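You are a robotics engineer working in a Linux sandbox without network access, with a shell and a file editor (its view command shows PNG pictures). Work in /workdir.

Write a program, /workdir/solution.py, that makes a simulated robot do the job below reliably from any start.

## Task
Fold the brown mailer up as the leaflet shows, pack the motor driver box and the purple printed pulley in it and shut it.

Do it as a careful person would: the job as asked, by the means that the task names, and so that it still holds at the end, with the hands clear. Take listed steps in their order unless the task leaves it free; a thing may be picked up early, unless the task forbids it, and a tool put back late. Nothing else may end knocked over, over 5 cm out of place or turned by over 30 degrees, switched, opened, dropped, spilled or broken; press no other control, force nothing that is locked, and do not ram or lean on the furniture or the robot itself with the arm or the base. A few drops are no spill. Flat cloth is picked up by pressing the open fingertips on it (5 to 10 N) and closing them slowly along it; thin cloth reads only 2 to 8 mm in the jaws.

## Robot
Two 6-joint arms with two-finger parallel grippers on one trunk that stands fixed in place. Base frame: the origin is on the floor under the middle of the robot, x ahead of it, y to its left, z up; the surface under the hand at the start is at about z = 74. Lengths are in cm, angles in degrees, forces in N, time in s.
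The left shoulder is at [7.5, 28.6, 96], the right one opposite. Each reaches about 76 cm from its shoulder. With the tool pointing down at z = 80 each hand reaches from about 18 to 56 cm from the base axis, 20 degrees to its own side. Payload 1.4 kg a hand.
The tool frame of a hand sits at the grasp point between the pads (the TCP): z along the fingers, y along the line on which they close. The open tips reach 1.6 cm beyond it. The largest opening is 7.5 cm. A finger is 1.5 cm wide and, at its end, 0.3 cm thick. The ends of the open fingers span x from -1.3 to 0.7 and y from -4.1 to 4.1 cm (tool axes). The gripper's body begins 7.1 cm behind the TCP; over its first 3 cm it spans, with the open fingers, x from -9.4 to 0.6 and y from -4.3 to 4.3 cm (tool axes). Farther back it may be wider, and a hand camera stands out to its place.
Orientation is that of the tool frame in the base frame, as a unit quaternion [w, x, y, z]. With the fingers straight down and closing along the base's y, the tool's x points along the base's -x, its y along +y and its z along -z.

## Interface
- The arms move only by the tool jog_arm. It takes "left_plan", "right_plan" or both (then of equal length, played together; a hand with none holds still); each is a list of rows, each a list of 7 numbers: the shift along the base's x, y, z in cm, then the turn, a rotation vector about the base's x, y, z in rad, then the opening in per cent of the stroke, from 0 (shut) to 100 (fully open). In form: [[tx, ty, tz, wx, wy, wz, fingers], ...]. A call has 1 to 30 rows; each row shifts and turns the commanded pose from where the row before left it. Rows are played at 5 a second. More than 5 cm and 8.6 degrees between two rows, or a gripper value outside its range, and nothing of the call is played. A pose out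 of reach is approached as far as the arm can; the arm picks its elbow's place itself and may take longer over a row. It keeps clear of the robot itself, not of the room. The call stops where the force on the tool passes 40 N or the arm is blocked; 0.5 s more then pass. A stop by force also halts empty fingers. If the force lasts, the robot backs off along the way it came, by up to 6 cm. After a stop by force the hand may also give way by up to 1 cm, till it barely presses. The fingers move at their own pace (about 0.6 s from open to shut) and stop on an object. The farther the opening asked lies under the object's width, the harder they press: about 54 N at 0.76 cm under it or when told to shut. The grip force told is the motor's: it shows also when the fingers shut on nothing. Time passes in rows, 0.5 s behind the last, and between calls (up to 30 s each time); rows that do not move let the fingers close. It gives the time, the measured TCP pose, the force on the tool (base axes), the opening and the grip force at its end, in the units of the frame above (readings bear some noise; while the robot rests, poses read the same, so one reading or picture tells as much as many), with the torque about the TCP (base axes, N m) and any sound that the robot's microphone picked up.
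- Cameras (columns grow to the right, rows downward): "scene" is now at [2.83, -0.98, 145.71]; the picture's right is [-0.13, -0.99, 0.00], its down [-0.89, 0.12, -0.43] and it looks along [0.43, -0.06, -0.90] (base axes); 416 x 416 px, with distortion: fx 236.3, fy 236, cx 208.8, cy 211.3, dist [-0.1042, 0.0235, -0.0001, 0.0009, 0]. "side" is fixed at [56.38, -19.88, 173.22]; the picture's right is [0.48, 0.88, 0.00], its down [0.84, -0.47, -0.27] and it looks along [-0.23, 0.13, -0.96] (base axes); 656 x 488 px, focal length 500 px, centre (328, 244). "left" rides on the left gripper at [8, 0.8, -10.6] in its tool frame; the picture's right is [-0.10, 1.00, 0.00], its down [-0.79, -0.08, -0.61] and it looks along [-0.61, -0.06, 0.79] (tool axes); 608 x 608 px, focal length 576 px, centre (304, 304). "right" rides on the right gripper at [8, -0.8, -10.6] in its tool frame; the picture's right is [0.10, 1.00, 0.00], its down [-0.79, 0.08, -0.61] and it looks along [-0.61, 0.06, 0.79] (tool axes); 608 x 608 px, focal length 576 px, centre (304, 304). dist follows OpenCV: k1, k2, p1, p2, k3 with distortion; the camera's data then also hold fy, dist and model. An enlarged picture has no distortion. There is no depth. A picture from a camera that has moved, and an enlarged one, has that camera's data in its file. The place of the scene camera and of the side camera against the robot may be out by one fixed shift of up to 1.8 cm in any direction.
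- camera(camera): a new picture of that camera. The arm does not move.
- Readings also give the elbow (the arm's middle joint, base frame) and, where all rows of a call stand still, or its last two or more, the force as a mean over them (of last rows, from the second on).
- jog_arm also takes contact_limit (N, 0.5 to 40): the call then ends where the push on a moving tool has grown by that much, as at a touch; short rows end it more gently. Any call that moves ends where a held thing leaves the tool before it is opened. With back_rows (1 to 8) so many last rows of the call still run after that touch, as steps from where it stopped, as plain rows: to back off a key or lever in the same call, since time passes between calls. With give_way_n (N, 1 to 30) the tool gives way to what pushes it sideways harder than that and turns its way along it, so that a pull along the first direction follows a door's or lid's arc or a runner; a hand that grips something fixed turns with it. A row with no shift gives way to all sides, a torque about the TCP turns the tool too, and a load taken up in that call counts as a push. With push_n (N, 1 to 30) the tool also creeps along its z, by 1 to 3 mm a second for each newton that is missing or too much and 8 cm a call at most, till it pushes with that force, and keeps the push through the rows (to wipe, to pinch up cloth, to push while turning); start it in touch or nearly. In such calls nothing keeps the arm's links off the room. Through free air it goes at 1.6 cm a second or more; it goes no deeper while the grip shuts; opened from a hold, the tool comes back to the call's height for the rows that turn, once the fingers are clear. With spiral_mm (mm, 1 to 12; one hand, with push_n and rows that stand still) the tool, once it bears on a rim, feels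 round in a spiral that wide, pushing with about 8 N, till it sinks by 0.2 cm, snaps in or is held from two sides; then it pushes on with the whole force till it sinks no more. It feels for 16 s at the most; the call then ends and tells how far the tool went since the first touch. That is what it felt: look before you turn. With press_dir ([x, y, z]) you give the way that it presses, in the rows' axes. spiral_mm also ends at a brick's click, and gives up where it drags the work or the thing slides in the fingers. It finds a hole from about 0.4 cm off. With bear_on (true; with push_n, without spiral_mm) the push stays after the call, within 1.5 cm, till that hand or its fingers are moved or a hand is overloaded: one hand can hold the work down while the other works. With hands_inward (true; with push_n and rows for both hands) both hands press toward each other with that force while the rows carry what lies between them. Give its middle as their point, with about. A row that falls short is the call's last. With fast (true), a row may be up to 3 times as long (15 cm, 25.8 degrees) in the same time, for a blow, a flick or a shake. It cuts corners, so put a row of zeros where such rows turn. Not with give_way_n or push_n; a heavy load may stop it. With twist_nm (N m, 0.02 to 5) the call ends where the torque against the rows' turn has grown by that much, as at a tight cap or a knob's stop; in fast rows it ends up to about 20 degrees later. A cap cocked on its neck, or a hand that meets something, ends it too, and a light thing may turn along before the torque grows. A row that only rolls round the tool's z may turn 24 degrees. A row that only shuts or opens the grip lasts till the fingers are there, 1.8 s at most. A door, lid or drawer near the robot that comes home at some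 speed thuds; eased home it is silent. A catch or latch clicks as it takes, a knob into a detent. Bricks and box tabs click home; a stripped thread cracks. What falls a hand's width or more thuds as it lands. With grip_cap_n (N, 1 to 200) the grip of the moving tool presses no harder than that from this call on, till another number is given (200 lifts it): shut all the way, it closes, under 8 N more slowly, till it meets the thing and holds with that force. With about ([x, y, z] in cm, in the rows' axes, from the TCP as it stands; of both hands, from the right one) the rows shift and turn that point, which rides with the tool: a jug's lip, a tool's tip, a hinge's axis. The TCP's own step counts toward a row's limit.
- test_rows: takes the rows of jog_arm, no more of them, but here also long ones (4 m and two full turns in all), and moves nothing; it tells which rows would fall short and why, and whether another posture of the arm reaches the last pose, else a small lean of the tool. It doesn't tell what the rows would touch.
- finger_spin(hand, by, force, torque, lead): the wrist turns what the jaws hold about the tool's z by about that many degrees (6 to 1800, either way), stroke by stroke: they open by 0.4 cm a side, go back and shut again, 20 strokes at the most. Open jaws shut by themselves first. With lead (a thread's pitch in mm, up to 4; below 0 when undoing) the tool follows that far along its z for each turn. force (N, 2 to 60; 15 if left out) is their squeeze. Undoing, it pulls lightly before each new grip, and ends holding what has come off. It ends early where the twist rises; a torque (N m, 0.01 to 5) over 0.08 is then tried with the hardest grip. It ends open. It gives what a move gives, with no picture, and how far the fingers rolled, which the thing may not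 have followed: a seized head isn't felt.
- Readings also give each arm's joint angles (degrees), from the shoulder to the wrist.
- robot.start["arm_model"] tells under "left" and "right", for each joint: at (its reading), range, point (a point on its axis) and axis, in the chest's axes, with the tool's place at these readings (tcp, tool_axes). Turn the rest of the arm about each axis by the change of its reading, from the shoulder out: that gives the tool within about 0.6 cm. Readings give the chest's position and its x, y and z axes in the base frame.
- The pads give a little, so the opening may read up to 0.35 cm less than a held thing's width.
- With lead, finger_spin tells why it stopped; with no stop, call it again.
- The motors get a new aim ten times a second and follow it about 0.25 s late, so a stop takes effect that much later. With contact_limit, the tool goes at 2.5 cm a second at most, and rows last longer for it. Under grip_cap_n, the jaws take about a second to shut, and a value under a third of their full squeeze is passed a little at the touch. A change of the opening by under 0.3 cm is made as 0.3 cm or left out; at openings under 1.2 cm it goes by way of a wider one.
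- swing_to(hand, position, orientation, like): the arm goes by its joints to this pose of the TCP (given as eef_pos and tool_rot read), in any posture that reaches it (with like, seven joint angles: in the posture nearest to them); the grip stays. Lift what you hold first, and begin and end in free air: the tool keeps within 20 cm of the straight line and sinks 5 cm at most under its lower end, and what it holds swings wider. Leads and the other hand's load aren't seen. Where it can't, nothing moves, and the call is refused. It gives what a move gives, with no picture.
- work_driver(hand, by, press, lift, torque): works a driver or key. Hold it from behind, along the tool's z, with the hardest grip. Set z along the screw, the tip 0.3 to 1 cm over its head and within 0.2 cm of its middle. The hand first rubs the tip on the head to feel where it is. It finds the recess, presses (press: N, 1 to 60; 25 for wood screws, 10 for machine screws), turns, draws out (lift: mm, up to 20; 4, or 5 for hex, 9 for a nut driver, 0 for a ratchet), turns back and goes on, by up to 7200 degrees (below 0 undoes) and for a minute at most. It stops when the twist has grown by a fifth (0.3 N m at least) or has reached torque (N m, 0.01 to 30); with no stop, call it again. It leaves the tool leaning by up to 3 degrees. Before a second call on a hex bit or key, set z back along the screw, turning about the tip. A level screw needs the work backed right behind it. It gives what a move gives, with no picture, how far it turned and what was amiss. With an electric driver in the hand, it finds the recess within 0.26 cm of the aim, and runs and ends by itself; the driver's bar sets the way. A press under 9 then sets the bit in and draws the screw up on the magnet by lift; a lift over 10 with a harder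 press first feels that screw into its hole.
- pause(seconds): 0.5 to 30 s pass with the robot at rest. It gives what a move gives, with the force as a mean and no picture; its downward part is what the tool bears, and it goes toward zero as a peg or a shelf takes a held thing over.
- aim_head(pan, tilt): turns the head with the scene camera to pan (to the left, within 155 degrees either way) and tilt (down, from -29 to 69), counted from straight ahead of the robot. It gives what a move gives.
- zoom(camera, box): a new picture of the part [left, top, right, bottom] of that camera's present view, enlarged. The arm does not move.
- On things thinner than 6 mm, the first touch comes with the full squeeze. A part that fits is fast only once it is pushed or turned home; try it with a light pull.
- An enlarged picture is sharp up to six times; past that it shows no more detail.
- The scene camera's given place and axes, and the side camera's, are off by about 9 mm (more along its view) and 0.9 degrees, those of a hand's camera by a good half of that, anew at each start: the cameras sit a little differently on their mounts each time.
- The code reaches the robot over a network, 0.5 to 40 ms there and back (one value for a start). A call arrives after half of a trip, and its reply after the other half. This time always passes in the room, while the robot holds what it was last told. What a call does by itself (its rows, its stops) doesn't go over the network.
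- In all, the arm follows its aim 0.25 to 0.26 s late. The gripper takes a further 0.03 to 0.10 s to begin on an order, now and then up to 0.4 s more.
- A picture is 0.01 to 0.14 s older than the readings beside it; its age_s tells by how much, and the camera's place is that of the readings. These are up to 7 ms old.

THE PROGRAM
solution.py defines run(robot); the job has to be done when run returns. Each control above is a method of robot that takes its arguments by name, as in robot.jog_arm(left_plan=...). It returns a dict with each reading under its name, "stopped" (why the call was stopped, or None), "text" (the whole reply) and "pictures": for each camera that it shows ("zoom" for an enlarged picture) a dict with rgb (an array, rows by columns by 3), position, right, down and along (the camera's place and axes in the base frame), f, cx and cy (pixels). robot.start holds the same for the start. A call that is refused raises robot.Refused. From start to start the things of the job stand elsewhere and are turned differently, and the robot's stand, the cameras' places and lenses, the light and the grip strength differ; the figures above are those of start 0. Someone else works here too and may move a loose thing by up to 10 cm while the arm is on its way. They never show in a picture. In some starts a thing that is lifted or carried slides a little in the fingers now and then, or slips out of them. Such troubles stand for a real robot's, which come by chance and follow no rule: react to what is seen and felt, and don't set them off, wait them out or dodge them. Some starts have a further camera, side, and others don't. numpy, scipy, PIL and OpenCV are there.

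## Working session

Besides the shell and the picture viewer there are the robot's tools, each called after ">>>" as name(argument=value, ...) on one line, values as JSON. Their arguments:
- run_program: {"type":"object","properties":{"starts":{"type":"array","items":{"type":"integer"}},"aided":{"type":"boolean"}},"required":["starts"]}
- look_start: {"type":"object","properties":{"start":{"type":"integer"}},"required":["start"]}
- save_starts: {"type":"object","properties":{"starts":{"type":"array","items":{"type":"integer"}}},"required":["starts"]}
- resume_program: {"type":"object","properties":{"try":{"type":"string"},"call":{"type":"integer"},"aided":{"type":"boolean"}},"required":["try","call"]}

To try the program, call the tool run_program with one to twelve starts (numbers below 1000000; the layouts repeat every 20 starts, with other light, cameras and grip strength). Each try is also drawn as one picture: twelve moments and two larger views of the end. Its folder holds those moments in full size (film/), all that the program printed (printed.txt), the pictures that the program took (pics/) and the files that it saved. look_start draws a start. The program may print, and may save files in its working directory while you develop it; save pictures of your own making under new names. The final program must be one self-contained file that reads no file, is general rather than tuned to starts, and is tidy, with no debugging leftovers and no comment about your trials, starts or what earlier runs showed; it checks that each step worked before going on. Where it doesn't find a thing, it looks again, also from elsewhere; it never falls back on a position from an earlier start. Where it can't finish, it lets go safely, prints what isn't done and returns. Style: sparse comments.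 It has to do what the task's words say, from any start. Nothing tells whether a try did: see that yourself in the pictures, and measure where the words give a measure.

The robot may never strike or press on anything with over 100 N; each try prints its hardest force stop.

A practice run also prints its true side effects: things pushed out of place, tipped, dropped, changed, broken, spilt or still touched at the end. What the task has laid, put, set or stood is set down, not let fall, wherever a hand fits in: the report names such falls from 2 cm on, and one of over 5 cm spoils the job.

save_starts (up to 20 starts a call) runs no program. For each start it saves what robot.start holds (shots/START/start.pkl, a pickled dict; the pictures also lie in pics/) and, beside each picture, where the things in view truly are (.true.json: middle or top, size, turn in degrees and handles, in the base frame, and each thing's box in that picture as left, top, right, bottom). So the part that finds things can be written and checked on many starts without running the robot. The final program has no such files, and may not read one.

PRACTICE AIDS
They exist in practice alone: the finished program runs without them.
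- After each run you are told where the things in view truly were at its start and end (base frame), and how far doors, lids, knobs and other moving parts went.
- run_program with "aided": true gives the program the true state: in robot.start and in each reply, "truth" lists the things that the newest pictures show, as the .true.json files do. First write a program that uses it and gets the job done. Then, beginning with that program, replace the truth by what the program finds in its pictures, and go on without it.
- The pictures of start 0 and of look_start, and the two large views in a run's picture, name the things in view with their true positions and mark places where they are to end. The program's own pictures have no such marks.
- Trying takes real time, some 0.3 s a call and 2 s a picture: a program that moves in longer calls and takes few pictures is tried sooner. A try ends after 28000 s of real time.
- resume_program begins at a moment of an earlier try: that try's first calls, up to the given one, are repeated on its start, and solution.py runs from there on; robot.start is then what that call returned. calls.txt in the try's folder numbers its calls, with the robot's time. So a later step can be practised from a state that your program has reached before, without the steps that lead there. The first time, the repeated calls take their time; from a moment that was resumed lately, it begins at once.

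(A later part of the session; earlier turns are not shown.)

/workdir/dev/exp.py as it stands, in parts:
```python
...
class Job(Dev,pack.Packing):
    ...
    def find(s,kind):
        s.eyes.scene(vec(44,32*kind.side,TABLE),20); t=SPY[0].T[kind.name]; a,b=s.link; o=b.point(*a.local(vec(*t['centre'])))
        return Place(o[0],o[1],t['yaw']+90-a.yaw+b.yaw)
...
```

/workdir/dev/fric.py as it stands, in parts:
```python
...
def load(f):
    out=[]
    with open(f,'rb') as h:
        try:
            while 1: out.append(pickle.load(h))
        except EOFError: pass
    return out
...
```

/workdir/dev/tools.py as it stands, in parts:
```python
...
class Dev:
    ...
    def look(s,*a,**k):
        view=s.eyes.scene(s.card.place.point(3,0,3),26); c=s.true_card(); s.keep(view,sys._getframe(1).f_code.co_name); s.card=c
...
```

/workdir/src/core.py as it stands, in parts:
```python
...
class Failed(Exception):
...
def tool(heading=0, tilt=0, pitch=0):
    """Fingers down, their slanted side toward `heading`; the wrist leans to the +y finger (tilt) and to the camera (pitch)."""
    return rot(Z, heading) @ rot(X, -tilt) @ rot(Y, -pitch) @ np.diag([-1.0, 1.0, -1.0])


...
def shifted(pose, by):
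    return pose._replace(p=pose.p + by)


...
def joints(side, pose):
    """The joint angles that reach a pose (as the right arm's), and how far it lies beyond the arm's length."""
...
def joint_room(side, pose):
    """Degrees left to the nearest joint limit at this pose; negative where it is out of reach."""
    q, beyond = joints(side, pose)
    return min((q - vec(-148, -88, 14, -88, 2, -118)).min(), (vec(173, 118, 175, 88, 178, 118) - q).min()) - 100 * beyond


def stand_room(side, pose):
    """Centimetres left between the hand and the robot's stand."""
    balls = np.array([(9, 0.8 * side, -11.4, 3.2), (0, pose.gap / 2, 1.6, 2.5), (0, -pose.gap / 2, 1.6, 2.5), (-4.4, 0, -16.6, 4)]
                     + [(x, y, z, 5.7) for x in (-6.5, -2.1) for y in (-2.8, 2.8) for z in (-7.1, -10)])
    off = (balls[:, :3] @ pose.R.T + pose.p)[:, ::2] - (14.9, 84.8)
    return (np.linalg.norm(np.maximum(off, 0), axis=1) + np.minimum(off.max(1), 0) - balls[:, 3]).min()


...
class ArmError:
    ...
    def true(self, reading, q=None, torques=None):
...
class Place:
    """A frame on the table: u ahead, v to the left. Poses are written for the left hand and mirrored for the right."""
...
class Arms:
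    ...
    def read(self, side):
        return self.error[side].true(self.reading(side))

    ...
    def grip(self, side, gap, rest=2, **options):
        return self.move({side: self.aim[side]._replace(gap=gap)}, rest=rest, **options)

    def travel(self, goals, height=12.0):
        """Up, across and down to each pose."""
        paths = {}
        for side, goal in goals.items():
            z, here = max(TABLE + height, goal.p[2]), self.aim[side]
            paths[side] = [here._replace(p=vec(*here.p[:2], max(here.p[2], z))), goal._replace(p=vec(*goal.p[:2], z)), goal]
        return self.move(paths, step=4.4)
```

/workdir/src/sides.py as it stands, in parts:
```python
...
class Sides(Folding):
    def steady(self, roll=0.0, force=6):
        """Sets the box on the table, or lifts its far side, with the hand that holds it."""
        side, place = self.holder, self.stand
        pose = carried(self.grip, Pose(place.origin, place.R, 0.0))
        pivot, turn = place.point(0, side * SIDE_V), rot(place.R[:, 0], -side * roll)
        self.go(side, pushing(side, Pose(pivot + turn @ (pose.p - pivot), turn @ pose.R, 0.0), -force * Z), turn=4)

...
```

```bash
cd /workdir; cat dev/exp.py dev/tools.py dev/harness.py dev/l.sh /tmp/d.py dev/dry.py; python3 -c "
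import json,glob
f=sorted(glob.glob('shots/10/pics/*scene*.true.json'))[0]
d=json.load(open(f)); print(type(d), list(d.keys()) if isinstance(d,dict) else '')
for k,v in d.items():
    if isinstance(v,list):
        for t in v:
            if 'driver' in str(t) or 'pulley' in str(t): print(t)
"
```

```text
from tools import *
import pack
class Job(Dev,pack.Packing):
    LOUD=('pick','put'); PICS=()
    def lanes(s):
        T=SPY[0].T; s.lane=float(np.clip((T['motor driver box']['centre'][1]+T['purple printed pulley']['centre'][1])/2,-8,8))
    def ears1(s): s.ears(s.lead)
    def nudge1(s): s.nudge_back(s.lead)
    def raise1(s): s.raise_side(s.lead)
    def roll1(s): s.roll_side(s.lead)
    def seat1(s): s.seat_side(s.lead)
    def ears2(s): s.ears(-s.lead)
    def raise2(s): s.raise_side(-s.lead)
    def roll2(s): s.roll_side(-s.lead)
    def seat2(s): s.seat_side(-s.lead); s.pic('end',0,0,16,('scene','side'))
    def find(s,kind):
        s.eyes.scene(vec(44,32*kind.side,TABLE),20); t=SPY[0].T[kind.name]; a,b=s.link; o=b.point(*a.local(vec(*t['centre'])))
        return Place(o[0],o[1],t['yaw']+90-a.yaw+b.yaw)
    def pack1(s): s.let_go_of_box(); s.pack(pack.DRIVER)
    def pack2(s): s.pack(pack.PULLEY); s.pic('end',0,0,16,('scene',))
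STAGES=['calibrate','lanes','square_up','take_wing','slide_to_work','crease_back','raise_front','set_box','ears1','nudge1','raise1','roll1','seat1','change_hands','ears2','raise2','roll2','seat2','pack1','pack2']
from harness import *
from job import *
import job, geo
def true_angles():
    out={}
    for n,t in SPY[0].T.items():
        if 'now' not in t: continue
        w=n.split(); side={'left':LEFT,'right':RIGHT}.get(w[0]); r=' '.join(w[1:] if side else w)
        r={'front wall':'front','back wall':'back','tuck flap':'tuck','lid wing':'wing','outer wall':'outer','wall top':'top','inner wall':'inner'}.get(r,r)
        k=(r,side) if side else r
        if k in PANELS: out[k]=t['now']
    return out
def f1(v,n=1): return ','.join(f'{x:.{n}f}' for x in v)
class Dev:
    """mixin: logs each move, truth-based look"""
    loud=True
    def true_card(s):
        a,b=s.link; t=true_place(); o=b.point(*a.local(t.origin)); return Card(o[0],o[1],t.yaw-a.yaw+b.yaw,true_angles())
    def look(s,*a,**k):
        view=s.eyes.scene(s.card.place.point(3,0,3),26); c=s.true_card(); s.keep(view,sys._getframe(1).f_code.co_name); s.card=c
    def keep(s,view,tag):
        os.makedirs('v',exist_ok=True); pickle.dump((view.rgb.astype(np.uint8),view.f,view.centre,view.eye,view.axes,s.true_card(),{k:tuple(s.arms.read(k)) for k in NAME},s.card),open(f'v/{SPY[0].n:03d}_{tag}.pkl','wb'))
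    def report(s,name,sides):
        a=s.arms; c=s.true_card(); R=s.card.place.R.T; out=[]
        for k in sides:
            r=a.read(k); p=r.p+r.R@vec(*TIP); F=R@vec(*a.now[NAME[k]+'_force'])
            out.append(f"| {NAME[k][0]} {f1(c.place.local(p))} e{f1(R@a.lag(k))} r{f1(R@np.degrees(turn_between(a.aim[k].R,r.R)),0)} F{f1(F,0)} w{r.gap:.1f} {geo.contacts(k,r,c)}")
        truth(name,' '.join(out))
        with open('rec.pkl','ab') as f: pickle.dump((SPY[0].n,name,c,{k:tuple(a.read(k)) for k in NAME}),f)
    def both(s,goals,*a,**k):
        f=sys._getframe(1)
        if f.f_code.co_name=='go': f=f.f_back
        try: super().both(goals,*a,**k)
        finally:
            name=f.f_code.co_name
            if name in s.LOUD: s.report(f'{name[:6]}{f.f_lineno}',goals)
            if f'{name}{f.f_lineno}' in s.PICS or name in s.PICS: s.pic(name[:6])
    LOUD=(); PICS=()
    def pic(s,name,u=3,v=0,half=22,cams=('scene',)):
        t=true_place(); snap(name,t.point(u,v,3),half,cams)
import os, sys, glob, pickle, time, traceback
sys.path[:0]=['/workdir/src']
from core import *
np.set_printoptions(precision=2, suppress=True, linewidth=220)
LOG=[None]
def log(*a):
    if LOG[0] is None: LOG[0]=open('log.txt','a')
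    print(*a,file=LOG[0],flush=True)
import builtins; builtins.note=log
class Spy:
    """wraps the robot: counts calls, keeps truth, logs odd replies"""
    def __init__(s,robot): s.robot=robot; s.start=robot.start; s.Refused=robot.Refused; s.n=0; s.T={}; s.last=robot.start; s.pic0=robot.start.get('pictures'); s.note(robot.start)
    def note(s,r):
        for t in r.get('truth') or []: s.T[t['name'].replace('brown mailer ','')]=dict(t,t=s.n)
    def __getattr__(s,name):
        f=getattr(s.robot,name)
        def call(**kw):
            r=f(**kw); s.n+=1; s.note(r)
            if name=='camera' and kw['camera']=='scene': s.pic0={**s.pic0,'scene':r['pictures']['scene']}
            if name=='jog_arm':
                with open('jog.pkl','ab') as f_: pickle.dump((s.n,kw,{k:v for k,v in r.items() if k not in('pictures','truth')}),f_)
            if name not in('zoom','camera','test_rows'):
                s.last=r
                extra=[l for l in r['text'].split('\n') if l and not l.startswith(('clock','left_','right_','chest','head','left joints','right joints')) and 'stops so far' not in l]
                if extra or r['stopped']: log('   !!',s.n,str(extra or r['stopped'])[:130].replace('hand out of reach, approached as far as the arm can','OOR'))
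            return r
        return call
SPY=[None]
def short(n): return n.replace('left ','L').replace('right ','R').replace('wall','').replace('front ear','fe').replace('back ear','be').replace('lid wing','wing').replace('flap','').replace(' ','')
SEEN={}
def truth(tag='',more='',full=False):
    s=SPY[0]; t=s.T.get('brown mailer')
    if not t: log(s.n,tag,more); return
    c=t['centre']; m=f"M{c[0]},{c[1]},{t['yaw']+90:.0f}"+(f" z{c[2]-74.15:.1f} t{t['tilt']}" if t['tilt']>1 or c[2]>74.35 else '')
    now={short(n):(t['now'],'' if t['t']==s.n else '?') for n,t in sorted(s.T.items()) if 'now' in t}
    out=[f'{k}={a:.0f}{q}' for k,(a,q) in now.items() if (abs(a)>=1.5 if full else abs(a-SEEN.get(k,0))>=2)]
    SEEN.update({k:a for k,(a,q) in now.items() if full or abs(a-SEEN.get(k,0))>=2})
    log(f"{s.n} {tag}:",*([m] if full or m!=SEEN.get('M') else []),*out,more); SEEN['M']=m
def true_place():
    t=SPY[0].T['brown mailer']; return Place(t['centre'][0],t['centre'][1],t['yaw']+90)
def state(arms,side,box=None,ref=(0,0,1.6)):
    r=arms.read(side); p=r.p+r.R@vec(ref[0],ref[1]*side,ref[2]); R=box.R.T if box else np.eye(3)
    log(f"      {NAME[side][0]} tip{box.local(p) if box else p} e{R@arms.lag(side)} r{np.degrees(turn_between(arms.aim[side].R,r.R)).round(0)} F{(R@vec(*arms.now[NAME[side]+'_force'])).round(0)} w{r.gap} room{joint_room(side,r):.0f}")
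def project(pic,P):
    d=np.atleast_2d(P)-pic['position']
    z=d@pic['along']; x=d@pic['right']/z; y=d@pic['down']/z
    if pic.get('dist') is not None:
        k1,k2,p1,p2,k3=pic['dist']; r2=x*x+y*y; g=1+k1*r2+k2*r2**2+k3*r2**3
        x,y=x*g+2*p1*x*y+p2*(r2+2*x*x),y*g+p1*(r2+2*y*y)+2*p2*x*y
    return np.c_[pic['cx']+pic['f']*x,pic['cy']+pic.get('fy',pic['f'])*y]
def save(name,pic):
    os.makedirs('s',exist_ok=True); cv2.imwrite(f's/{SPY[0].n:03d}_{name}.png',np.ascontiguousarray(pic['rgb'][:,:,::-1]))
def snap(name,P,half=18,cams=('scene',)):
    s=SPY[0]
    for cam in cams:
        if cam not in('left','right') and cam not in s.pic0: continue
        if cam in('left','right'): save(name+cam[0],s.camera(camera=cam)['pictures'][cam]); continue
        pic=s.pic0[cam]; c=project(pic,P)[0]; r=half*pic['f']/((P-pic['position'])@pic['along'])
        H,W=pic['rgb'].shape[:2]
        save(name+cam[1],s.zoom(camera=cam,box=[int(b) for b in(max(0,c[0]-r),max(0,c[1]-r),min(W,c[0]+r),min(H,c[1]+r))])['pictures']['zoom'])
def key(r): return '_'.join(f'{x:.1f}' for x in [r['clock'],*r['left_eef_pos'],*r['right_eef_pos']])
def drive(robot,Job,stages,until=None):
    spy=SPY[0]=Spy(robot); done=[]
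    job=Job(spy); pickle.dump({k:v for k,v in robot.start.items() if k not in('pictures','truth')},open('jog.pkl','wb'))
    if robot.start['clock']>1:
        f='/workdir/dev/ck/'+key(robot.start)+'.pkl'
        if not os.path.exists(f):
            r=robot.start; d=lambda g:np.abs(np.array(list(map(float,os.path.basename(g)[:-4].split('_'))))-np.array(list(map(float,key(r).split('_'))))).max()
            f=min(glob.glob('/workdir/dev/ck/*.pkl'),key=d); log('nearest checkpoint',d(f))
        D=pickle.load(open(f,'rb')); done=D['done']; spy.n=D['n']; spy.pic0=D['pic0']; spy.T={**D['T'],**spy.T}
        for t in spy.T.values():
            if t['t']==0: t['t']=spy.n
        vars(job.arms).update(D['aim'])
        for k,v in D['job'].items():
            if k=='eyes': vars(job.eyes).update(v)
            else: setattr(job,k,v)
        if not hasattr(job,'link'): job.link=(true_place(),job.card.place)
        log('resumed after',done[-1],spy.n)
    for st in stages:
        name=st if isinstance(st,str) else st[0]+str(st[1])
        if name in done: continue
        t0=time.time()
        try:
            getattr(job,st)() if isinstance(st,str) else getattr(job,st[0])(*st[1:])
        except Exception:
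            log(traceback.format_exc()[-330:]); truth('error'); return
        done=done+[name]
        if name=='calibrate': job.link=(true_place(),job.card.place)
        job.arms.now=spy.pause(seconds=0.5)
        truth('='+name,full=True)
        J={k:v for k,v in vars(job).items() if k not in('robot','arms','eyes')}
        if hasattr(job,'eyes'): J['eyes']={k:v for k,v in vars(job.eyes).items() if k not in('robot','arms')}
        pickle.dump(dict(done=done,n=spy.n,aim={k:v for k,v in vars(job.arms).items() if k not in('robot','now')},job=J,pic0=spy.pic0,T=spy.T),open('/workdir/dev/ck/'+key(spy.last)+'.pkl','wb'))
        log(f'CK {name} call {spy.n} clock {spy.last["clock"]:.0f} real {time.time()-t0:.0f}')
        if name==until: break
#!/bin/bash
# l.sh [from-pattern] : log of last run
d=${D:-$(ls -d /workdir/runs/* | tail -1)}; echo $d; sed -n "/${1:-.}/,\$p" $d/log.txt | grep -v ' look ' | cut -c1-${W:-200}; tail -5 $d/printed.txt
import sys; sys.path[:0]=['/workdir/dev']
from dry import *
import sides
class J(sides.Sides):
    def look(s,*a,**k): pass
    def init(s):
        s.lead=LEFT if s.lane>0 else RIGHT; s.card=C.Card(33.5,s.lane,0,{'back':86,'front':89}); s.arms.move({-s.lead:s.on_front(-s.lead,89)})
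    def one(s): s.ears(s.lead); s.nudge_back(s.lead); s.raise_side(s.lead); s.roll_side(s.lead); s.seat_side(s.lead)
    def two(s): s.ears(-s.lead); s.raise_side(-s.lead); s.roll_side(-s.lead); s.seat_side(-s.lead)
run(J,['init','set_box','one','change_hands','two'],lays=(0,3,12,13,19))
"""dry run: ideal arms, reports least joint/stand room per call site over the layouts"""
import sys,builtins; sys.path[:0]=['/workdir/src','/workdir/dev']
builtins.note=lambda *a:None
from core import *
import card as C
np.set_printoptions(precision=1,suppress=True,linewidth=200)
LAY={0:(30,-4,-14,-8),1:(33,4,-18,5),2:(36,-10,0,-3.5),3:(31,7,-13,8),4:(25,11,-5,7),5:(36,8,24,8),6:(29,10,6,5),7:(36,7,0,7.5),8:(32,6,0,8),9:(37,-8,-8,-4.5),10:(23.6,-8.5,-3,-7),11:(37,-4,2,-5),12:(41,2,-20,2),13:(37,-3,15,-2.5),14:(40,1,17,6),15:(39,-10,0,-7.5),16:(35,6,21,6),17:(30,-13,2,-8),18:(32,-2,-29,-4.5),19:(34,-5,15,1.5)}
WORST={}; TRACE=[]
class Robot:
    def __init__(s):
        s.P={k:Place(0,0,0).pose(k,(27,40,18),tool(),OPEN) for k in NAME}; s.start=s.reply(); s.t=0
    def reply(s):
        r={'stopped':None,'text':''}
        for k,p in s.P.items():
            x,y,z,w=Rotation.from_matrix(p.R).as_quat(); n=NAME[k]
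            r.update({n+'_tool_rot':[w,x,y,z],n+'_eef_pos':p.p,n+'_width':max(p.gap,.1),n+'_force':[0,0,0],n+'_grip_force':0})
        return r
    def pause(s,**k): return s.reply()
    def jog_arm(s,**kw):
        f=sys._getframe(1); site=[]
        while f:
            if f.f_code.co_filename.split('/')[-1] not in('core.py','dry.py','job.py'): site.append(f'{f.f_code.co_name}{f.f_lineno}')
            f=f.f_back
        site='<'.join(site[:2]); s.t+=.5+.2*len(kw.get('left_plan') or kw.get('right_plan'))
        for k in NAME:
            for row in kw.get(NAME[k]+'_plan',[]):
                assert np.linalg.norm(row[:3])<5 and np.linalg.norm(row[3:6])<.15,row
                p=s.P[k]=Pose(s.P[k].p+row[:3],Rotation.from_rotvec(row[3:6]).as_matrix()@s.P[k].R,row[6]*.075)
                w=WORST.setdefault(site,[(99,),(99,),(99,)]); q=joints(k,p)[0]
                w[0]=min(w[0],(round(joint_room(k,p)),s.lay,k,tuple(q.round().astype(int).tolist()))); w[1]=min(w[1],(round(stand_room(k,p),1),s.lay))
        TRACE.append((site,dict(s.P),s.job.card))
        return s.reply()
def run(Job,stages,lays=LAY,jitter=((0,0,0),),show=(8,1.5)):
    for lay in lays:
        for dx,dy,dw in jitter:
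            x,y,w,lane=LAY[lay]; r=Robot(); r.lay=lay; j=r.job=Job(r); j.card=C.Card(x+dx,y+dy,w+dw); j.lane=lane
            for st in stages: getattr(j,st)() if isinstance(st,str) else getattr(j,st[0])(*st[1:])
    print('time',round(r.t))
    for k,w in WORST.items():
        if w[0][0]<show[0] or w[1][0]<show[1]: print(k,'joint',w[0],'stand',float(w[1][0]),w[1][1])
<class 'dict'> ['time_s', 'things']
{'name': 'motor driver box', 'centre': [36.0, 23.1, 74.9], 'size': [8.0, 4.8, 1.8], 'yaw': -75.0, 'tilt': 0, 'foot_top_z': [74.0, 75.8], 'box': [120, 200, 146, 220]}
{'name': 'purple printed pulley', 'centre': [39.0, -37.5, 74.8], 'size': [5.0, 4.8, 1.7], 'yaw': -175.0, 'tilt': 0, 'foot_top_z': [74.0, 75.7], 'box': [283, 176, 297, 190]}
```

>>> resume_program(try="062_start10", call=249, aided=true)

```text
start 10: the program ran to its end; ended at 395 s after 33 calls; force stops 0; side effects: purple printed pulley was let fall 3 cm into its place; picture: runs/063_start10/film.png
truly, at the start (base frame, cm): brown mailer middle [23.6, -8.5, 74.1], turned -93.0 degrees; motor driver box middle [36.0, 23.1, 74.9], turned -75.0 degrees; brown mailer inside top [24.0, -8.5, 74.3], turned -93.0 degrees; purple printed pulley middle [39.0, -37.5, 74.8], turned -175.0 degrees; brown mailer left outer wall middle [24.1, 3.8, 74.1], turned to -0.0 degrees (shut 90.0, open 0.0); brown mailer left wall top middle [24.3, 7.1, 74.1], turned to 0.0 degrees (shut 90.0, open 0.0); brown mailer left back ear middle [32.3, 2.5, 74.1], turned to 0.0 degrees (shut 90.0, open 0.0); brown mailer right back ear middle [31.3, -20.2, 74.1], turned to 0.0 degrees (shut 90.0, open 0.0); brown mailer left inner wall middle [24.4, 10.3, 74.1], turned to 0.0 degrees (shut 90.0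, open 0.0); brown mailer right lid wing middle [39.7, -19.6, 74.1], turned to 0.0 degrees (shut 90.0, open 0.0); brown mailer right inner wall middle [22.7, -27.2, 74.1], turned to 0.0 degrees (shut 90.0, open 0.0); brown mailer right wall top middle [22.9, -24.0, 74.1], turned to 0.0 degrees (shut 90.0, open 0.0); brown mailer left front ear middle [15.9, 3.3, 74.1], turned to -0.0 degrees (shut 90.0, open 0.0); brown mailer right outer wall middle [23.0, -20.7, 74.1], turned to -0.0 degrees (shut 90.0, open 0.0); brown mailer left lid wing middle [40.6, 1.1, 74.1], turned to 0.0 degrees (shut 90.0, open 0.0); brown mailer back wall middle [31.9, -8.8, 74.1], turned to -0.0 degrees (shut 90.0, open 0.0)
truly, at the end (base frame, cm): brown mailer middle [36.6, -5.3, 74.1], turned -88.0 degrees; motor driver box middle [28.1, 21.5, 74.9], turned -74.0 degrees; brown mailer inside top [37.0, -5.2, 74.3], turned -88.0 degrees; purple printed pulley middle [39.4, -6.4, 75.1], turned -83.0 degrees; brown mailer left lid wing middle [41.9, 5.3, 85.3], turned to 0.1 degrees (shut 90.0, open 0.0); brown mailer left wall top middle [36.3, 3.8, 80.1], turned to 80.0 degrees (shut 90.0, open 0.0); brown mailer right lid wing middle [42.6, -15.4, 85.3], turned to 0.6 degrees (shut 90.0, open 0.0); brown mailer right wall top middle [36.9, -14.3, 80.1], turned to 80.3 degrees (shut 90.0, open 0.0); brown mailer left outer wall middle [36.3, 4.1, 77.1], turned to 89.6 degrees (shut 90.0, open 0.0); brown mailer left inner wall middle [36.3, 3.4, 77.3], turned to 99.2 degrees (shut 90.0, open 0.0); brown mailer left front ear middle [33.2, 3.6, 77.0], turned to 89.5 degrees (shut 90.0, open 0.0); brown mailer right outer wall middle [36.9, -14.6, 77.1], turned to 89.6 degrees (shut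 90.0, open 0.0); brown mailer left back ear middle [39.4, 3.9, 77.0], turned to 89.5 degrees (shut 90.0, open 0.0); brown mailer right inner wall middle [36.9, -13.9, 77.3], turned to 98.9 degrees (shut 90.0, open 0.0); brown mailer right back ear middle [40.0, -14.2, 77.0], turned to 89.5 degrees (shut 90.0, open 0.0); brown mailer lid middle [42.3, -5.1, 85.3], turned to -0.9 degrees (shut 90.0, open 0.0)
truly, parts that move: brown mailer left outer wall turns from 90 (shut) to 0 (open) degrees: -0 at the start, -0 to 90.4 on the way, 89.6 at the end; brown mailer left wall top turns from 90 (shut) to 0 (open) degrees: 0 at the start, 0 to 99.5 on the way, 80 at the end; brown mailer left back ear turns from 90 (shut) to 0 (open) degrees: 0 at the start, 0 to 90 on the way, 89.5 at the end; brown mailer right back ear turns from 90 (shut) to 0 (open) degrees: 0 at the start, 0 to 90 on the way, 89.5 at the end; brown mailer left inner wall turns from 90 (shut) to 0 (open) degrees: 0 at the start, 0 to 110.5 on the way, 99.2 at the end; brown mailer right lid wing turns from 90 (shut) to 0 (open) degrees: 0 at the start, 0 to 0.6 on the way, 0.6 at the end; brown mailer right inner wall turns from 90 (shut) to 0 (open) degrees: 0 at the start, 0 to 99.5 on the way, 98.9 at the end; brown mailer right wall top turns from 90 (shut) to 0 (open) degrees: 0 at the start, 0 to 81.1 on the way, 80.3 at the end
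```

```bash
cd /workdir; W=170 dev/l.sh
```

```text
/workdir/runs/063_start10
resumed after seat2 249
256 pick31: M37.0,-6.8,-1 back=89? front=89? Lbe=90 Lfe=90 Linner=99 Louter=90 Ltop=80 Rbe=90 Rfe=90 Rinner=99 Router=90 Rtop=80 | l -1.6,29.8,0.7 e-0.1,-0.0,0.2 r-0,-0,-
258 pick33: | l -1.9,30.0,2.8 e-0.4,0.1,-0.1 r0,0,-1 F1,-1,-2 w0.0 
259 put42: | l -1.1,18.9,3.2 e-0.1,-0.1,0.2 r-0,-0,-0 F-4,3,1 w0.0 
261 put44: | l -0.8,3.0,8.6 e0.0,0.1,0.3 r-0,-0,-0 F-4,7,-1 w0.0 
262 put45: M37.0,-6.7,-1 z0.3 t4 | l 0.1,2.1,3.2 e0.2,-0.8,0.8 r-2,-1,-0 F-2,1,0 w0.0 
263 put46: M37.1,-6.7,-1 z0.5 t6 | l -0.5,2.8,0.9 e-0.2,-0.1,0.3 r0,-0,-0 F-1,2,-0 w0.0 
264 put47: M36.6,-6.7,-1 z0.5 t6 lid=-4 | l 0.1,2.8,0.8 e-0.1,-0.1,0.2 r0,-0,-0 F-1,1,-0 w5.7 
265 put48: M36.4,-6.7,0 | l -0.8,21.9,11.4 e0.2,-0.1,-0.1 r0,0,-0 F3,-2,1 w5.7 
267 =pack1: M36.4,-6.7,0 back=89? front=89? Lbe=90 Lfe=90 Linner=99 Louter=90 Ltop=80 lid=-4? Rbe=90 Rfe=90 Rinner=99 Router=90 Rtop=80 
CK pack1 call 267 clock 373 real 22
270 pick31: | r 2.7,-30.6,0.5 e0.1,0.2,0.1 r0,0,0 F-1,-0,1 w7.5 
272 pick33: | r 2.3,-30.7,2.5 e-0.2,0.0,-0.4 r0,1,0 F-2,1,-2 w4.9 
273 put42: M35.8,-4.5,0 | r -0.7,-21.3,2.9 e-0.3,-0.1,-0.1 r-0,1,-0 F-3,-2,1 w4.9 
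275 put44: lid=-1 | r -1.0,-4.3,8.2 e-0.2,0.1,-0.0 r-0,0,0 F-6,-5,-0 w4.9 
   !! 276 ['the right forearm leant on something, up to 8 N']
276 put45: M36.2,-4.6,1 z0.6 t5 | r 1.9,-2.1,4.8 e2.4,2.1,2.3 r5,-5,-0 F-0,-0,5 w4.9 f+/lid*@6 body/lid*@9 body/tuck*@11
   !! 277 ['the right forearm leant on something, up to 11 N']
277 put46: M36.6,-4.6,3 z1.5 t15 lid=8 | r 3.0,-1.2,3.9 e3.9,3.1,3.3 r7,-8,-0 F-2,-1,7 w4.9 f+/back*@1 f+/lid*@6 body/lid*@10 body/tuck*@12 motor/lid*@12 motor/tuck*@15 c
   !! 278 ['the right forearm leant on something, up to 10 N']
278 put47: M37.3,-4.9,4 lid=-8 | r -0.2,-2.7,1.7 e1.5,1.2,1.1 r3,-4,0 F-1,-1,5 w5.8 f-/front0.2@5
279 put48: M36.6,-5.3,2 | r -3.0,-21.0,11.4 e0.5,0.1,-0.1 r-0,0,-0 F4,2,0 w5.8 
282 =pack2: M36.6,-5.3,2 back=89? front=89? Lbe=90 Lfe=90 Linner=99 Louter=90 Ltop=80 lid=-8? Rbe=90 Rfe=90 Rinner=99 Router=90 Rtop=80 
CK pack2 call 282 clock 396 real 22
```

```bash
cd /workdir; cat dev/geo.py dev/show.py; python3 dev/show.py 262,276 200:15 
```

```text
from card import *
from scipy.spatial import ConvexHull
def box(x0,x1,y0,y1,z0,z1): return np.array([(x,y,z) for x in(x0,x1) for y in(y0,y1) for z in(z0,z1)],float)
def cyl(c,r,z0,z1): return np.array([(c[0]+r*cos(a),c[1]+r*sin(a),z) for a in range(0,360,30) for z in(z0,z1)],float)
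def parts(side,gap):
    P={}
    for n,s in(('f+',side),('f-',-side)):
        P[n]=np.array([(x,s*(gap/2+y),z) for z,xs,t in((1.6,(-.6,.65),.3),(-5.0,(-6.5,.65),2.1),(-7.1,(-8.4,.65),2.1)) for x in xs for y in(0,t)])
    P['body']=box(-9.4,.6,-4.5,4.5,-10.1,-7.1); P['motor']=cyl((-4.42,0),3.2,-20,-10.1)
    P['cam']=box(7,11.2,.8*side-2.1,.8*side+2.1,-13.6,-9.4); P['rod']=box(-1,8,-.8,.8,-14,-12.5)
    return P
def faces(V):
    h=ConvexHull(V,qhull_options='QJ'); return V[h.simplices]
def cloud(V,d):
    out=[]
    for a,b,c in faces(V):
        n=int(max(np.linalg.norm(b-a),np.linalg.norm(c-a),np.linalg.norm(c-b))/d)+1
        i,j=np.mgrid[0:n+1,0:n+1].reshape(2,-1); k=i+j<=n
        out.append(a+np.outer(i[k]/n,b-a)+np.outer(j[k]/n,c-a))
    P=np.vstack(out); return P[np.unique((P/d*1.5).round(),axis=0,return_index=True)[1]]
_C={}
def clouds(side,gap):
    k=side,round(gap,1)
    if k not in _C: _C[k]={n:cloud(V,.3 if n[0]=='f' else .7) for n,V in parts(*k).items()}
    return _C[k]
def pname(k): return k if isinstance(k,str) else 'RxL'[k[1]+1]+''.join(w[0] for w in k[0].split()[:-1])+k[0].split()[-1]
def pdist(outline,L):
    a=np.array(outline); b=np.roll(a,-1,0); uv=L[:,None,:2]
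    t=np.clip(((uv-a)*(b-a)).sum(2)/(((b-a)**2).sum(1)+1e-9),0,1)
    e=np.linalg.norm(uv-a-t[...,None]*(b-a),axis=2).min(1)*~inside(outline,L)
    return np.hypot(e,np.maximum(np.abs(L[:,2])-THICK/2,0))
def contacts(side,pose,card,near=.35):
    out=[]
    for n,C in clouds(side,pose.gap).items():
        W=C@pose.R.T+pose.p
        if W[:,2].min()<TABLE+near: out.append(f'{n}/T{W[:,2].min()-TABLE:+.1f}')
        for (k,p),R,t in zip(PANELS.items(),card.R,card.t):
            L=(W-t)@R; m=np.abs(L[:,2])<near+.2
            if not m.any(): continue
            d=pdist(p[3],L[m])
            if d.min()<near:
                hit=d<=d.min()+.03; c=C[m][hit]
                out.append(f"{n}/{pname(k)}"+(f"{d.min():.1f}" if d.min()>.04 else '*')+f"@{1.6-c[:,2].mean():.0f}")
    return ' '.join(out)
def clearance(side,pose,card,skip=(),names=None,cap=3.0):
    """least distance of the hand's parts (not the skipped (part initial, panel) pairs) from card and table"""
    best=(cap,'')
    for n,C in clouds(side,pose.gap).items():
        if names and n[0] not in names: continue
        W=C@pose.R.T+pose.p
        if (n[0],'T') not in skip: best=min(best,(W[:,2].min()-TABLE,n+'/T'))
        for (k,p),R,t in zip(PANELS.items(),card.R,card.t):
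            if (n[0],k) in skip: continue
            L=(W-t)@R; o=np.array(p[3]); m=(np.abs(L[:,2])<best[0]+.15)&(L[:,:2]>o.min(0)-best[0]).all(1)&(L[:,:2]<o.max(0)+best[0]).all(1)
            if m.any(): best=min(best,(pdist(p[3],L[m]).min(),n+'/'+pname(k)))
    return best
def render(card,hands,az,el,size=330,half=17,centre=(2,0,6),txt='',extra=()):
    pl=card.place; R=pl.R@rot(Z,az)@rot(Y,el); look,left,up=R.T; c=pl.point(*centre); k=size/2/half
    im=np.full((size,size,3),235,np.uint8); zb=np.full((size,size),1e9,np.float32)
    def pr(P): d=P-c; return np.c_[size/2-k*d@left,size/2-k*d@up,d@look]
    yy,xx=np.mgrid[:size,:size]
    def poly(P,col,edge=True):
        Q=pr(P); n=sum(np.cross(P[i]-P[0],P[i+1]-P[0]) for i in range(1,len(P)-1)); n=n/(np.linalg.norm(n)+1e-9)
        m=np.zeros((size,size),np.uint8); pts=[(Q[:,:2]*8).round().astype(np.int32)]; cv2.fillPoly(m,pts,1,shift=3)
        if edge: cv2.polylines(m,pts,True,2,1,shift=3)
        co=np.linalg.lstsq(np.c_[Q[:,:2],np.ones(len(Q))],Q[:,2],rcond=None)[0]
        z=np.clip(co[0]*xx+co[1]*yy+co[2],Q[:,2].min(),Q[:,2].max()); w=(m>0)&(z<zb+.02); zb[w]=z[w]
        im[w]=np.array(col)*(.55+.45*abs(n@(look*.6-up*.64+left*.48))); im[w&(m==2)]=(30,40,60)
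    poly(np.array([pl.point(u,v,-.05) for u,v in((-17,-35),(32,-35),(32,35),(-17,35))]),(215,215,215),False)
    for o in card.outlines(): poly(o,(110,170,225))
    for side,pose in hands.items():
        for n,V in parts(side,pose.gap).items():
            for f in faces(V): poly(f@pose.R.T+pose.p,{'f+':(80,190,80),'f-':(200,120,60)}.get(n,(140,140,140)),False)
    for V in extra:
        for f in faces(V): poly(f,(200,80,180),False)
    cv2.putText(im,txt,(3,14),0,.45,(0,0,200),1,cv2.LINE_AA); return im
def sheet(ims,cols,path='/workdir/v/a.png'):
    ims=list(ims)+[ims[0]*0]*(-len(ims)%cols)
    cv2.imwrite(path,np.vstack([np.hstack(ims[i:i+cols]) for i in range(0,len(ims),cols)]))
import sys,glob,pickle,os; sys.path[:0]=['/workdir/src','/workdir/dev']
from geo import *
# show.py n1,n2 az:el,az:el [half] [u,v,z]
d=os.environ.get('D') or sorted(glob.glob('/workdir/runs/*'))[-1]; recs=[]
with open(d+'/rec.pkl','rb') as f:
    try:
        while 1: recs.append(pickle.load(f))
    except EOFError: pass
want=sys.argv[1].split(','); views=[tuple(map(float,v.split(':'))) for v in sys.argv[2].split(',')]
half=float(sys.argv[3]) if len(sys.argv)>3 else 15; c=tuple(map(float,sys.argv[4].split(','))) if len(sys.argv)>4 else (0,0,6)
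ims=[render(card,{k:Pose(*p) for k,p in h.items()},az,el,300,half,c,f'{n} {name}') for n,name,card,h in recs if str(n) in want or name in want for az,el in views]
sheet(ims,min(4,len(ims)))
```

View /workdir/runs/063_start10/film.png

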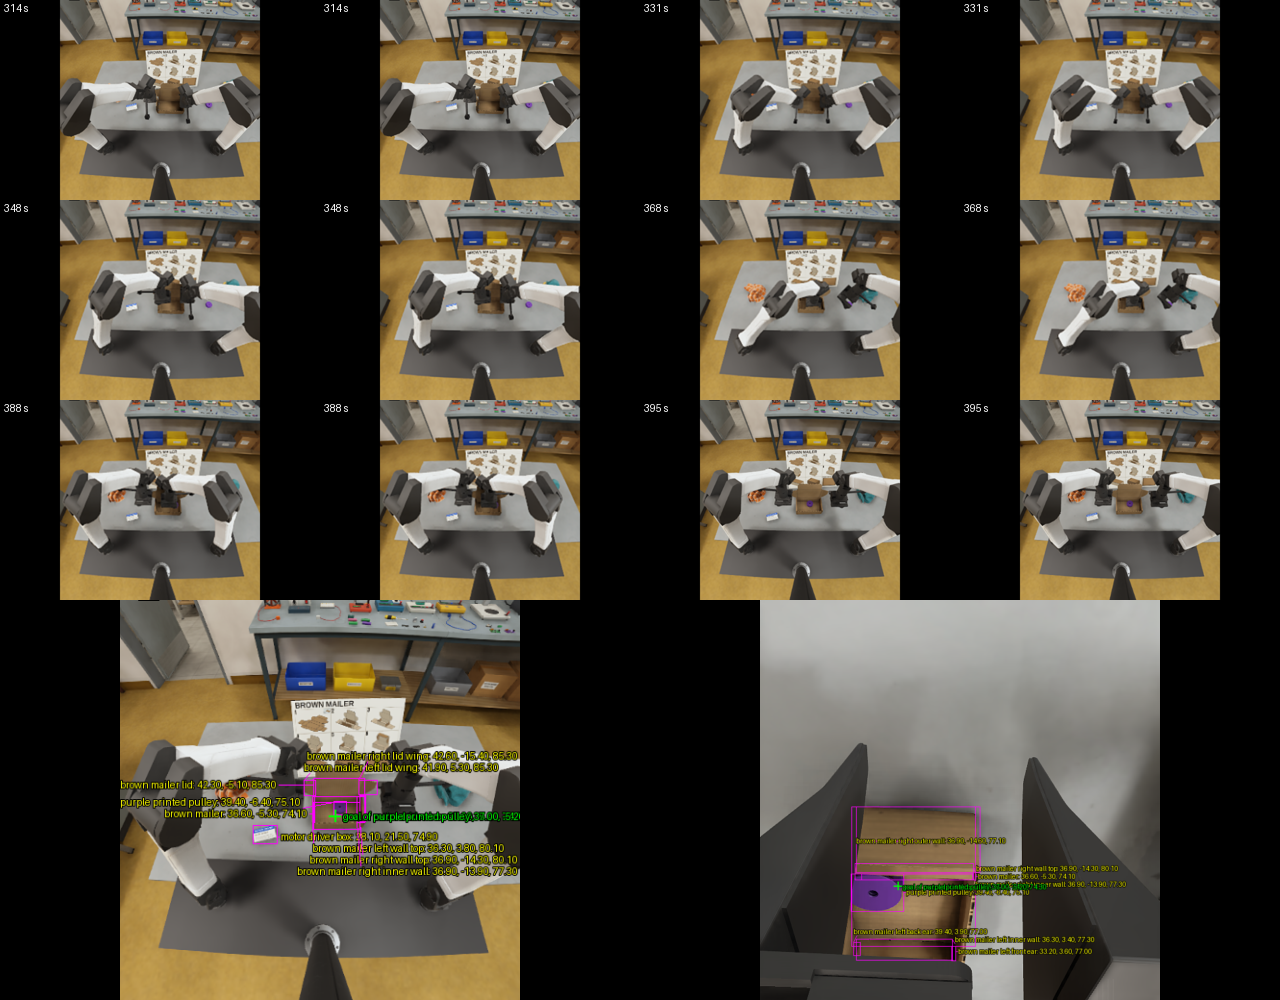

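```bash
cd /workdir
cat > src/pack.py <<'E'
from sides import *

Kind = namedtuple("Kind", "name side length width height")
DRIVER = Kind("motor driver box", LEFT, 8.0, 4.8, 1.8)
PULLEY = Kind("purple printed pulley", RIGHT, 4.9, 4.9, 1.7)
GRASP_Z, GRASP_PITCH = 0.55, 26


class Packing(Sides):
    def let_go_of_box(self):
        side = self.holder
        self.steady(force=0)
        self.arms.grip(side, 3.5, grip_cap_n=200)
        self.go(side, shifted(self.arms.aim[side], 8 * Z), step=3)
        self.go(side, self.at(side, (-3, 22, 12), (0, 0, 20), OPEN), step=4)

    def grasp_for(self, kind, place):
        """The grasp across the thing that leaves the arm most room."""
        side, options = kind.side, []
        for turn in range(0, 360, 180 if kind is DRIVER else 15):
            pose = Place(*place.origin[:2], place.yaw + turn).pose(side, (0, 0, GRASP_Z), tool(0, 0, GRASP_PITCH), OPEN)
            room = min(joint_room(side, pose), joint_room(side, shifted(pose, 6 * Z)), 10 * stand_room(side, pose))
            options.append((min(room, 12) - 0.03 * abs(joints(side, pose)[0][5]), pose))
        return max(options, key=lambda option: option[0])[1]

    def pick(self, kind):
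        side = kind.side
        for _ in range(5):
            pose = self.grasp_for(kind, self.find(kind))
            self.travel(side, shifted(pose, 4 * Z), 8)
            again = self.grasp_for(kind, self.find(kind))
            if np.linalg.norm(again.p - pose.p) > 1.5:
                continue
            self.go(side, again, step=2)
            self.arms.grip(side, 0.0, rest=7, grip_cap_n=14)
            self.go(side, shifted(self.arms.aim[side], 2.5 * Z))
            if abs(self.arms.read(side).gap - kind.width) < 0.7:
                return
            self.arms.grip(side, OPEN, grip_cap_n=200)
        raise Failed(f"the {kind.name} could not be picked up")

    def put(self, kind):
        side, wide = kind.side, kind.width + 0.8

        def pose(u, v, z, gap=0.0):
            return self.at(side, (u, v, GRASP_Z + z), (0, 0, GRASP_PITCH), gap)

        self.go(side, pose(-1.5, 17, 2.5), step=3, turn=7.5)
        self.look()
        self.go(side, pose(-1.5, 16, 7.8), pose(-0.5, 3.5, 7.8), step=2.5)
        self.go(side, pose(0, 3.5, 2), step=2)
        self.go(side, pose(0, 3.5, 0.1), step=0.6, rest=1)
        self.go(side, pose(0, 3.5, 0.1, wide), rest=2, grip_cap_n=200)
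        self.go(side, pose(-1, 3.5, 8, wide), pose(-3, 22, 11, wide), step=3)
        self.look()

    def pack(self, kind):
        self.pick(kind)
        self.put(kind)
E
sed -i "s/return Place(o\[0\],o\[1\],t\['yaw'\]+90-a.yaw+b.yaw)/return Place(o[0],o[1],t['yaw']-a.yaw+b.yaw)/" dev/exp.py
```

```text
(no output)
```

>>> resume_program(try="062_start10", call=249, aided=true)

```text
start 10: the program ran to its end; ended at 391 s after 38 calls; force stops 0; side effects: none; picture: runs/064_start10/film.png
truly, at the start (base frame, cm): brown mailer middle [23.6, -8.5, 74.1], turned -93.0 degrees; motor driver box middle [36.0, 23.1, 74.9], turned -75.0 degrees; brown mailer inside top [24.0, -8.5, 74.3], turned -93.0 degrees; purple printed pulley middle [39.0, -37.5, 74.8], turned -175.0 degrees; brown mailer left outer wall middle [24.1, 3.8, 74.1], turned to -0.0 degrees (shut 90.0, open 0.0); brown mailer left wall top middle [24.3, 7.1, 74.1], turned to 0.0 degrees (shut 90.0, open 0.0); brown mailer left back ear middle [32.3, 2.5, 74.1], turned to 0.0 degrees (shut 90.0, open 0.0); brown mailer right back ear middle [31.3, -20.2, 74.1], turned to 0.0 degrees (shut 90.0, open 0.0); brown mailer left inner wall middle [24.4, 10.3, 74.1], turned to 0.0 degrees (shut 90.0, open 0.0); brown mailer right lid wing middle [39.7, -19.6, 74.1], turned to 0.0 degrees (shut 90.0, open 0.0); brown mailer right inner wall middle [22.7, -27.2, 74.1], turned to 0.0 degrees (shut 90.0, open 0.0); brown mailer right wall top middle [22.9, -24.0, 74.1], turned to 0.0 degrees (shut 90.0, open 0.0); brown mailer left front ear middle [15.9, 3.3, 74.1], turned to -0.0 degrees (shut 90.0, open 0.0); brown mailer right outer wall middle [23.0, -20.7, 74.1],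 turned to -0.0 degrees (shut 90.0, open 0.0); brown mailer left lid wing middle [40.6, 1.1, 74.1], turned to 0.0 degrees (shut 90.0, open 0.0); brown mailer back wall middle [31.9, -8.8, 74.1], turned to -0.0 degrees (shut 90.0, open 0.0)
truly, at the end (base frame, cm): brown mailer middle [37.0, -6.8, 74.1], turned -91.0 degrees; motor driver box middle [36.7, -3.1, 75.2], turned -2.0 degrees; brown mailer inside top [37.4, -6.8, 74.3], turned -91.0 degrees; purple printed pulley middle [36.6, -10.1, 75.1], turned -167.0 degrees; brown mailer right lid wing middle [42.5, -17.2, 85.3], turned to 0.4 degrees (shut 90.0, open 0.0); brown mailer right wall top middle [36.8, -15.8, 80.1], turned to 80.3 degrees (shut 90.0, open 0.0); brown mailer left wall top middle [37.2, 2.3, 80.1], turned to 79.9 degrees (shut 90.0, open 0.0); brown mailer left lid wing middle [42.9, 3.5, 85.3], turned to 0.1 degrees (shut 90.0, open 0.0); brown mailer right front ear middle [33.8, -15.7, 77.0], turned to 89.5 degrees (shut 90.0, open 0.0); brown mailer right outer wall middle [36.8, -16.1, 77.1], turned to 89.6 degrees (shut 90.0, open 0.0); brown mailer left outer wall middle [37.2, 2.6, 77.1], turned to 89.6 degrees (shut 90.0, open 0.0); brown mailer right inner wall middle [36.9, -15.4, 77.3], turned to 98.9 degrees (shut 90.0, open 0.0); brown mailer left inner wall middle [37.2, 1.9, 77.3], turned to 99.2 degrees (shut 90.0, open 0.0); brown mailer left back ear middle [40.2, 2.2, 77.0], turned to 89.5 degrees (shut 90.0, open 0.0); brown mailer lid middle [42.7, -6.9, 85.3], turned to -1.5 degrees (shut 90.0, open 0.0); brown mailer front wall middle [31.6, -6.7, 77.1], turned to 89.3 degrees (shut 90.0, open 0.0)
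truly, parts that move: brown mailer left outer wall turns from 90 (shut) to 0 (open) degrees: -0 at the start, -0 to 89.6 on the way, 89.6 at the end; brown mailer left wall top turns from 90 (shut) to 0 (open) degrees: 0 at the start, 0 to 79.9 on the way, 79.9 at the end; brown mailer left back ear turns from 90 (shut) to 0 (open) degrees: 0 at the start, 0 to 89.5 on the way, 89.5 at the end; brown mailer right back ear turns from 90 (shut) to 0 (open) degrees: 0 at the start, 0 to 0 on the way, 0 at the end; brown mailer left inner wall turns from 90 (shut) to 0 (open) degrees: 0 at the start, 0 to 99.2 on the way, 99.2 at the end; brown mailer right lid wing turns from 90 (shut) to 0 (open) degrees: 0 at the start, 0 to 0.4 on the way, 0.4 at the end; brown mailer right inner wall turns from 90 (shut) to 0 (open) degrees: 0 at the start, 0 to 99.5 on the way, 98.9 at the end; brown mailer right wall top turns from 90 (shut) to 0 (open) degrees: 0 at the start, 0 to 80.9 on the way, 80.3 at the end
```

```bash
cd /workdir; W=150 dev/l.sh
```

```text
/workdir/runs/064_start10
resumed after seat2 249
260 pick34: M37.0,-6.8,-1 back=89? front=89 Lbe=90 Lfe=90? Linner=99 Louter=90 Ltop=80 Rbe=90? Rfe=90 Rinner=99 Router=90 Rtop=80 | l -9.2,28.0,0.7 e0
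262 pick36: | l -9.7,28.2,2.9 e-0.3,0.1,-0.2 r0,0,-0 F-0,-1,-2 w4.7 
263 put48: | l -1.7,17.2,3.1 e-0.2,0.3,0.1 r0,0,-1 F-4,4,-0 w4.7 
265 put50: | l -0.8,3.6,8.4 e-0.3,0.1,0.0 r0,0,-1 F-3,5,-1 w4.7 
266 put51: | l -0.2,3.5,2.8 e-0.2,0.0,0.2 r0,-0,-0 F0,0,2 w4.7 
267 put52: | l -0.2,3.4,0.9 e-0.2,-0.1,0.2 r0,0,-0 F-2,-1,1 w4.7 f+/base0.3@0 f-/base0.3@0
268 put53: | l -0.1,3.4,0.9 e-0.1,-0.1,0.2 r0,-0,-0 F-0,0,0 w5.6 f+/base0.3@0 f-/base0.3@0
269 put54: | l -3.0,22.1,11.6 e-0.0,0.1,0.1 r0,0,-0 F-3,1,-0 w5.6 
271 =pack1: M37.0,-6.8,-1 back=89? front=89 Lbe=90 Lfe=90? Linner=99 Louter=90 Ltop=80 lid=-2 Rbe=90? Rfe=90 Rinner=99 Router=90 Rtop=80 
CK pack1 call 271 clock 372 real 29
275 pick34: | r 2.5,-30.6,0.6 e-0.0,0.1,0.0 r-0,0,0 F-0,1,1 w7.5 f+/T+0.3 f-/T+0.3
277 pick36: | r 2.2,-30.5,2.7 e-0.3,0.2,-0.4 r0,1,0 F-1,1,-3 w4.9 
278 put48: | r -1.9,-17.1,2.7 e-0.3,-0.1,-0.3 r-0,1,0 F-0,-0,-0 w4.9 
280 put50: | r -0.7,-3.6,8.1 e-0.2,-0.2,-0.3 r0,1,1 F-3,-4,1 w4.9 
281 put51: | r -0.2,-3.4,2.5 e-0.2,0.1,-0.0 r0,1,0 F-0,0,1 w4.9 
282 put52: | r -0.1,-3.4,0.7 e-0.1,0.1,0.1 r0,0,0 F-0,0,1 w4.9 f+/base0.1@-0 f-/base0.2@0
283 put53: | r -0.1,-3.4,0.7 e-0.1,0.1,0.1 r0,0,0 F0,-0,1 w5.7 f+/base0.1@-0 f+/Rinner0.2@6 f-/base0.2@0
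284 put54: | r -2.9,-21.8,11.4 e0.1,0.2,-0.1 r-0,0,-0 F1,1,-0 w5.7 
287 =pack2: M37.0,-6.8,-1 back=89? front=89 Lbe=90 Lfe=90? Linner=99 Louter=90 Ltop=80 lid=-2 Rbe=90? Rfe=90 Rinner=99 Router=90 Rtop=80 
CK pack2 call 287 clock 391 real 20
```

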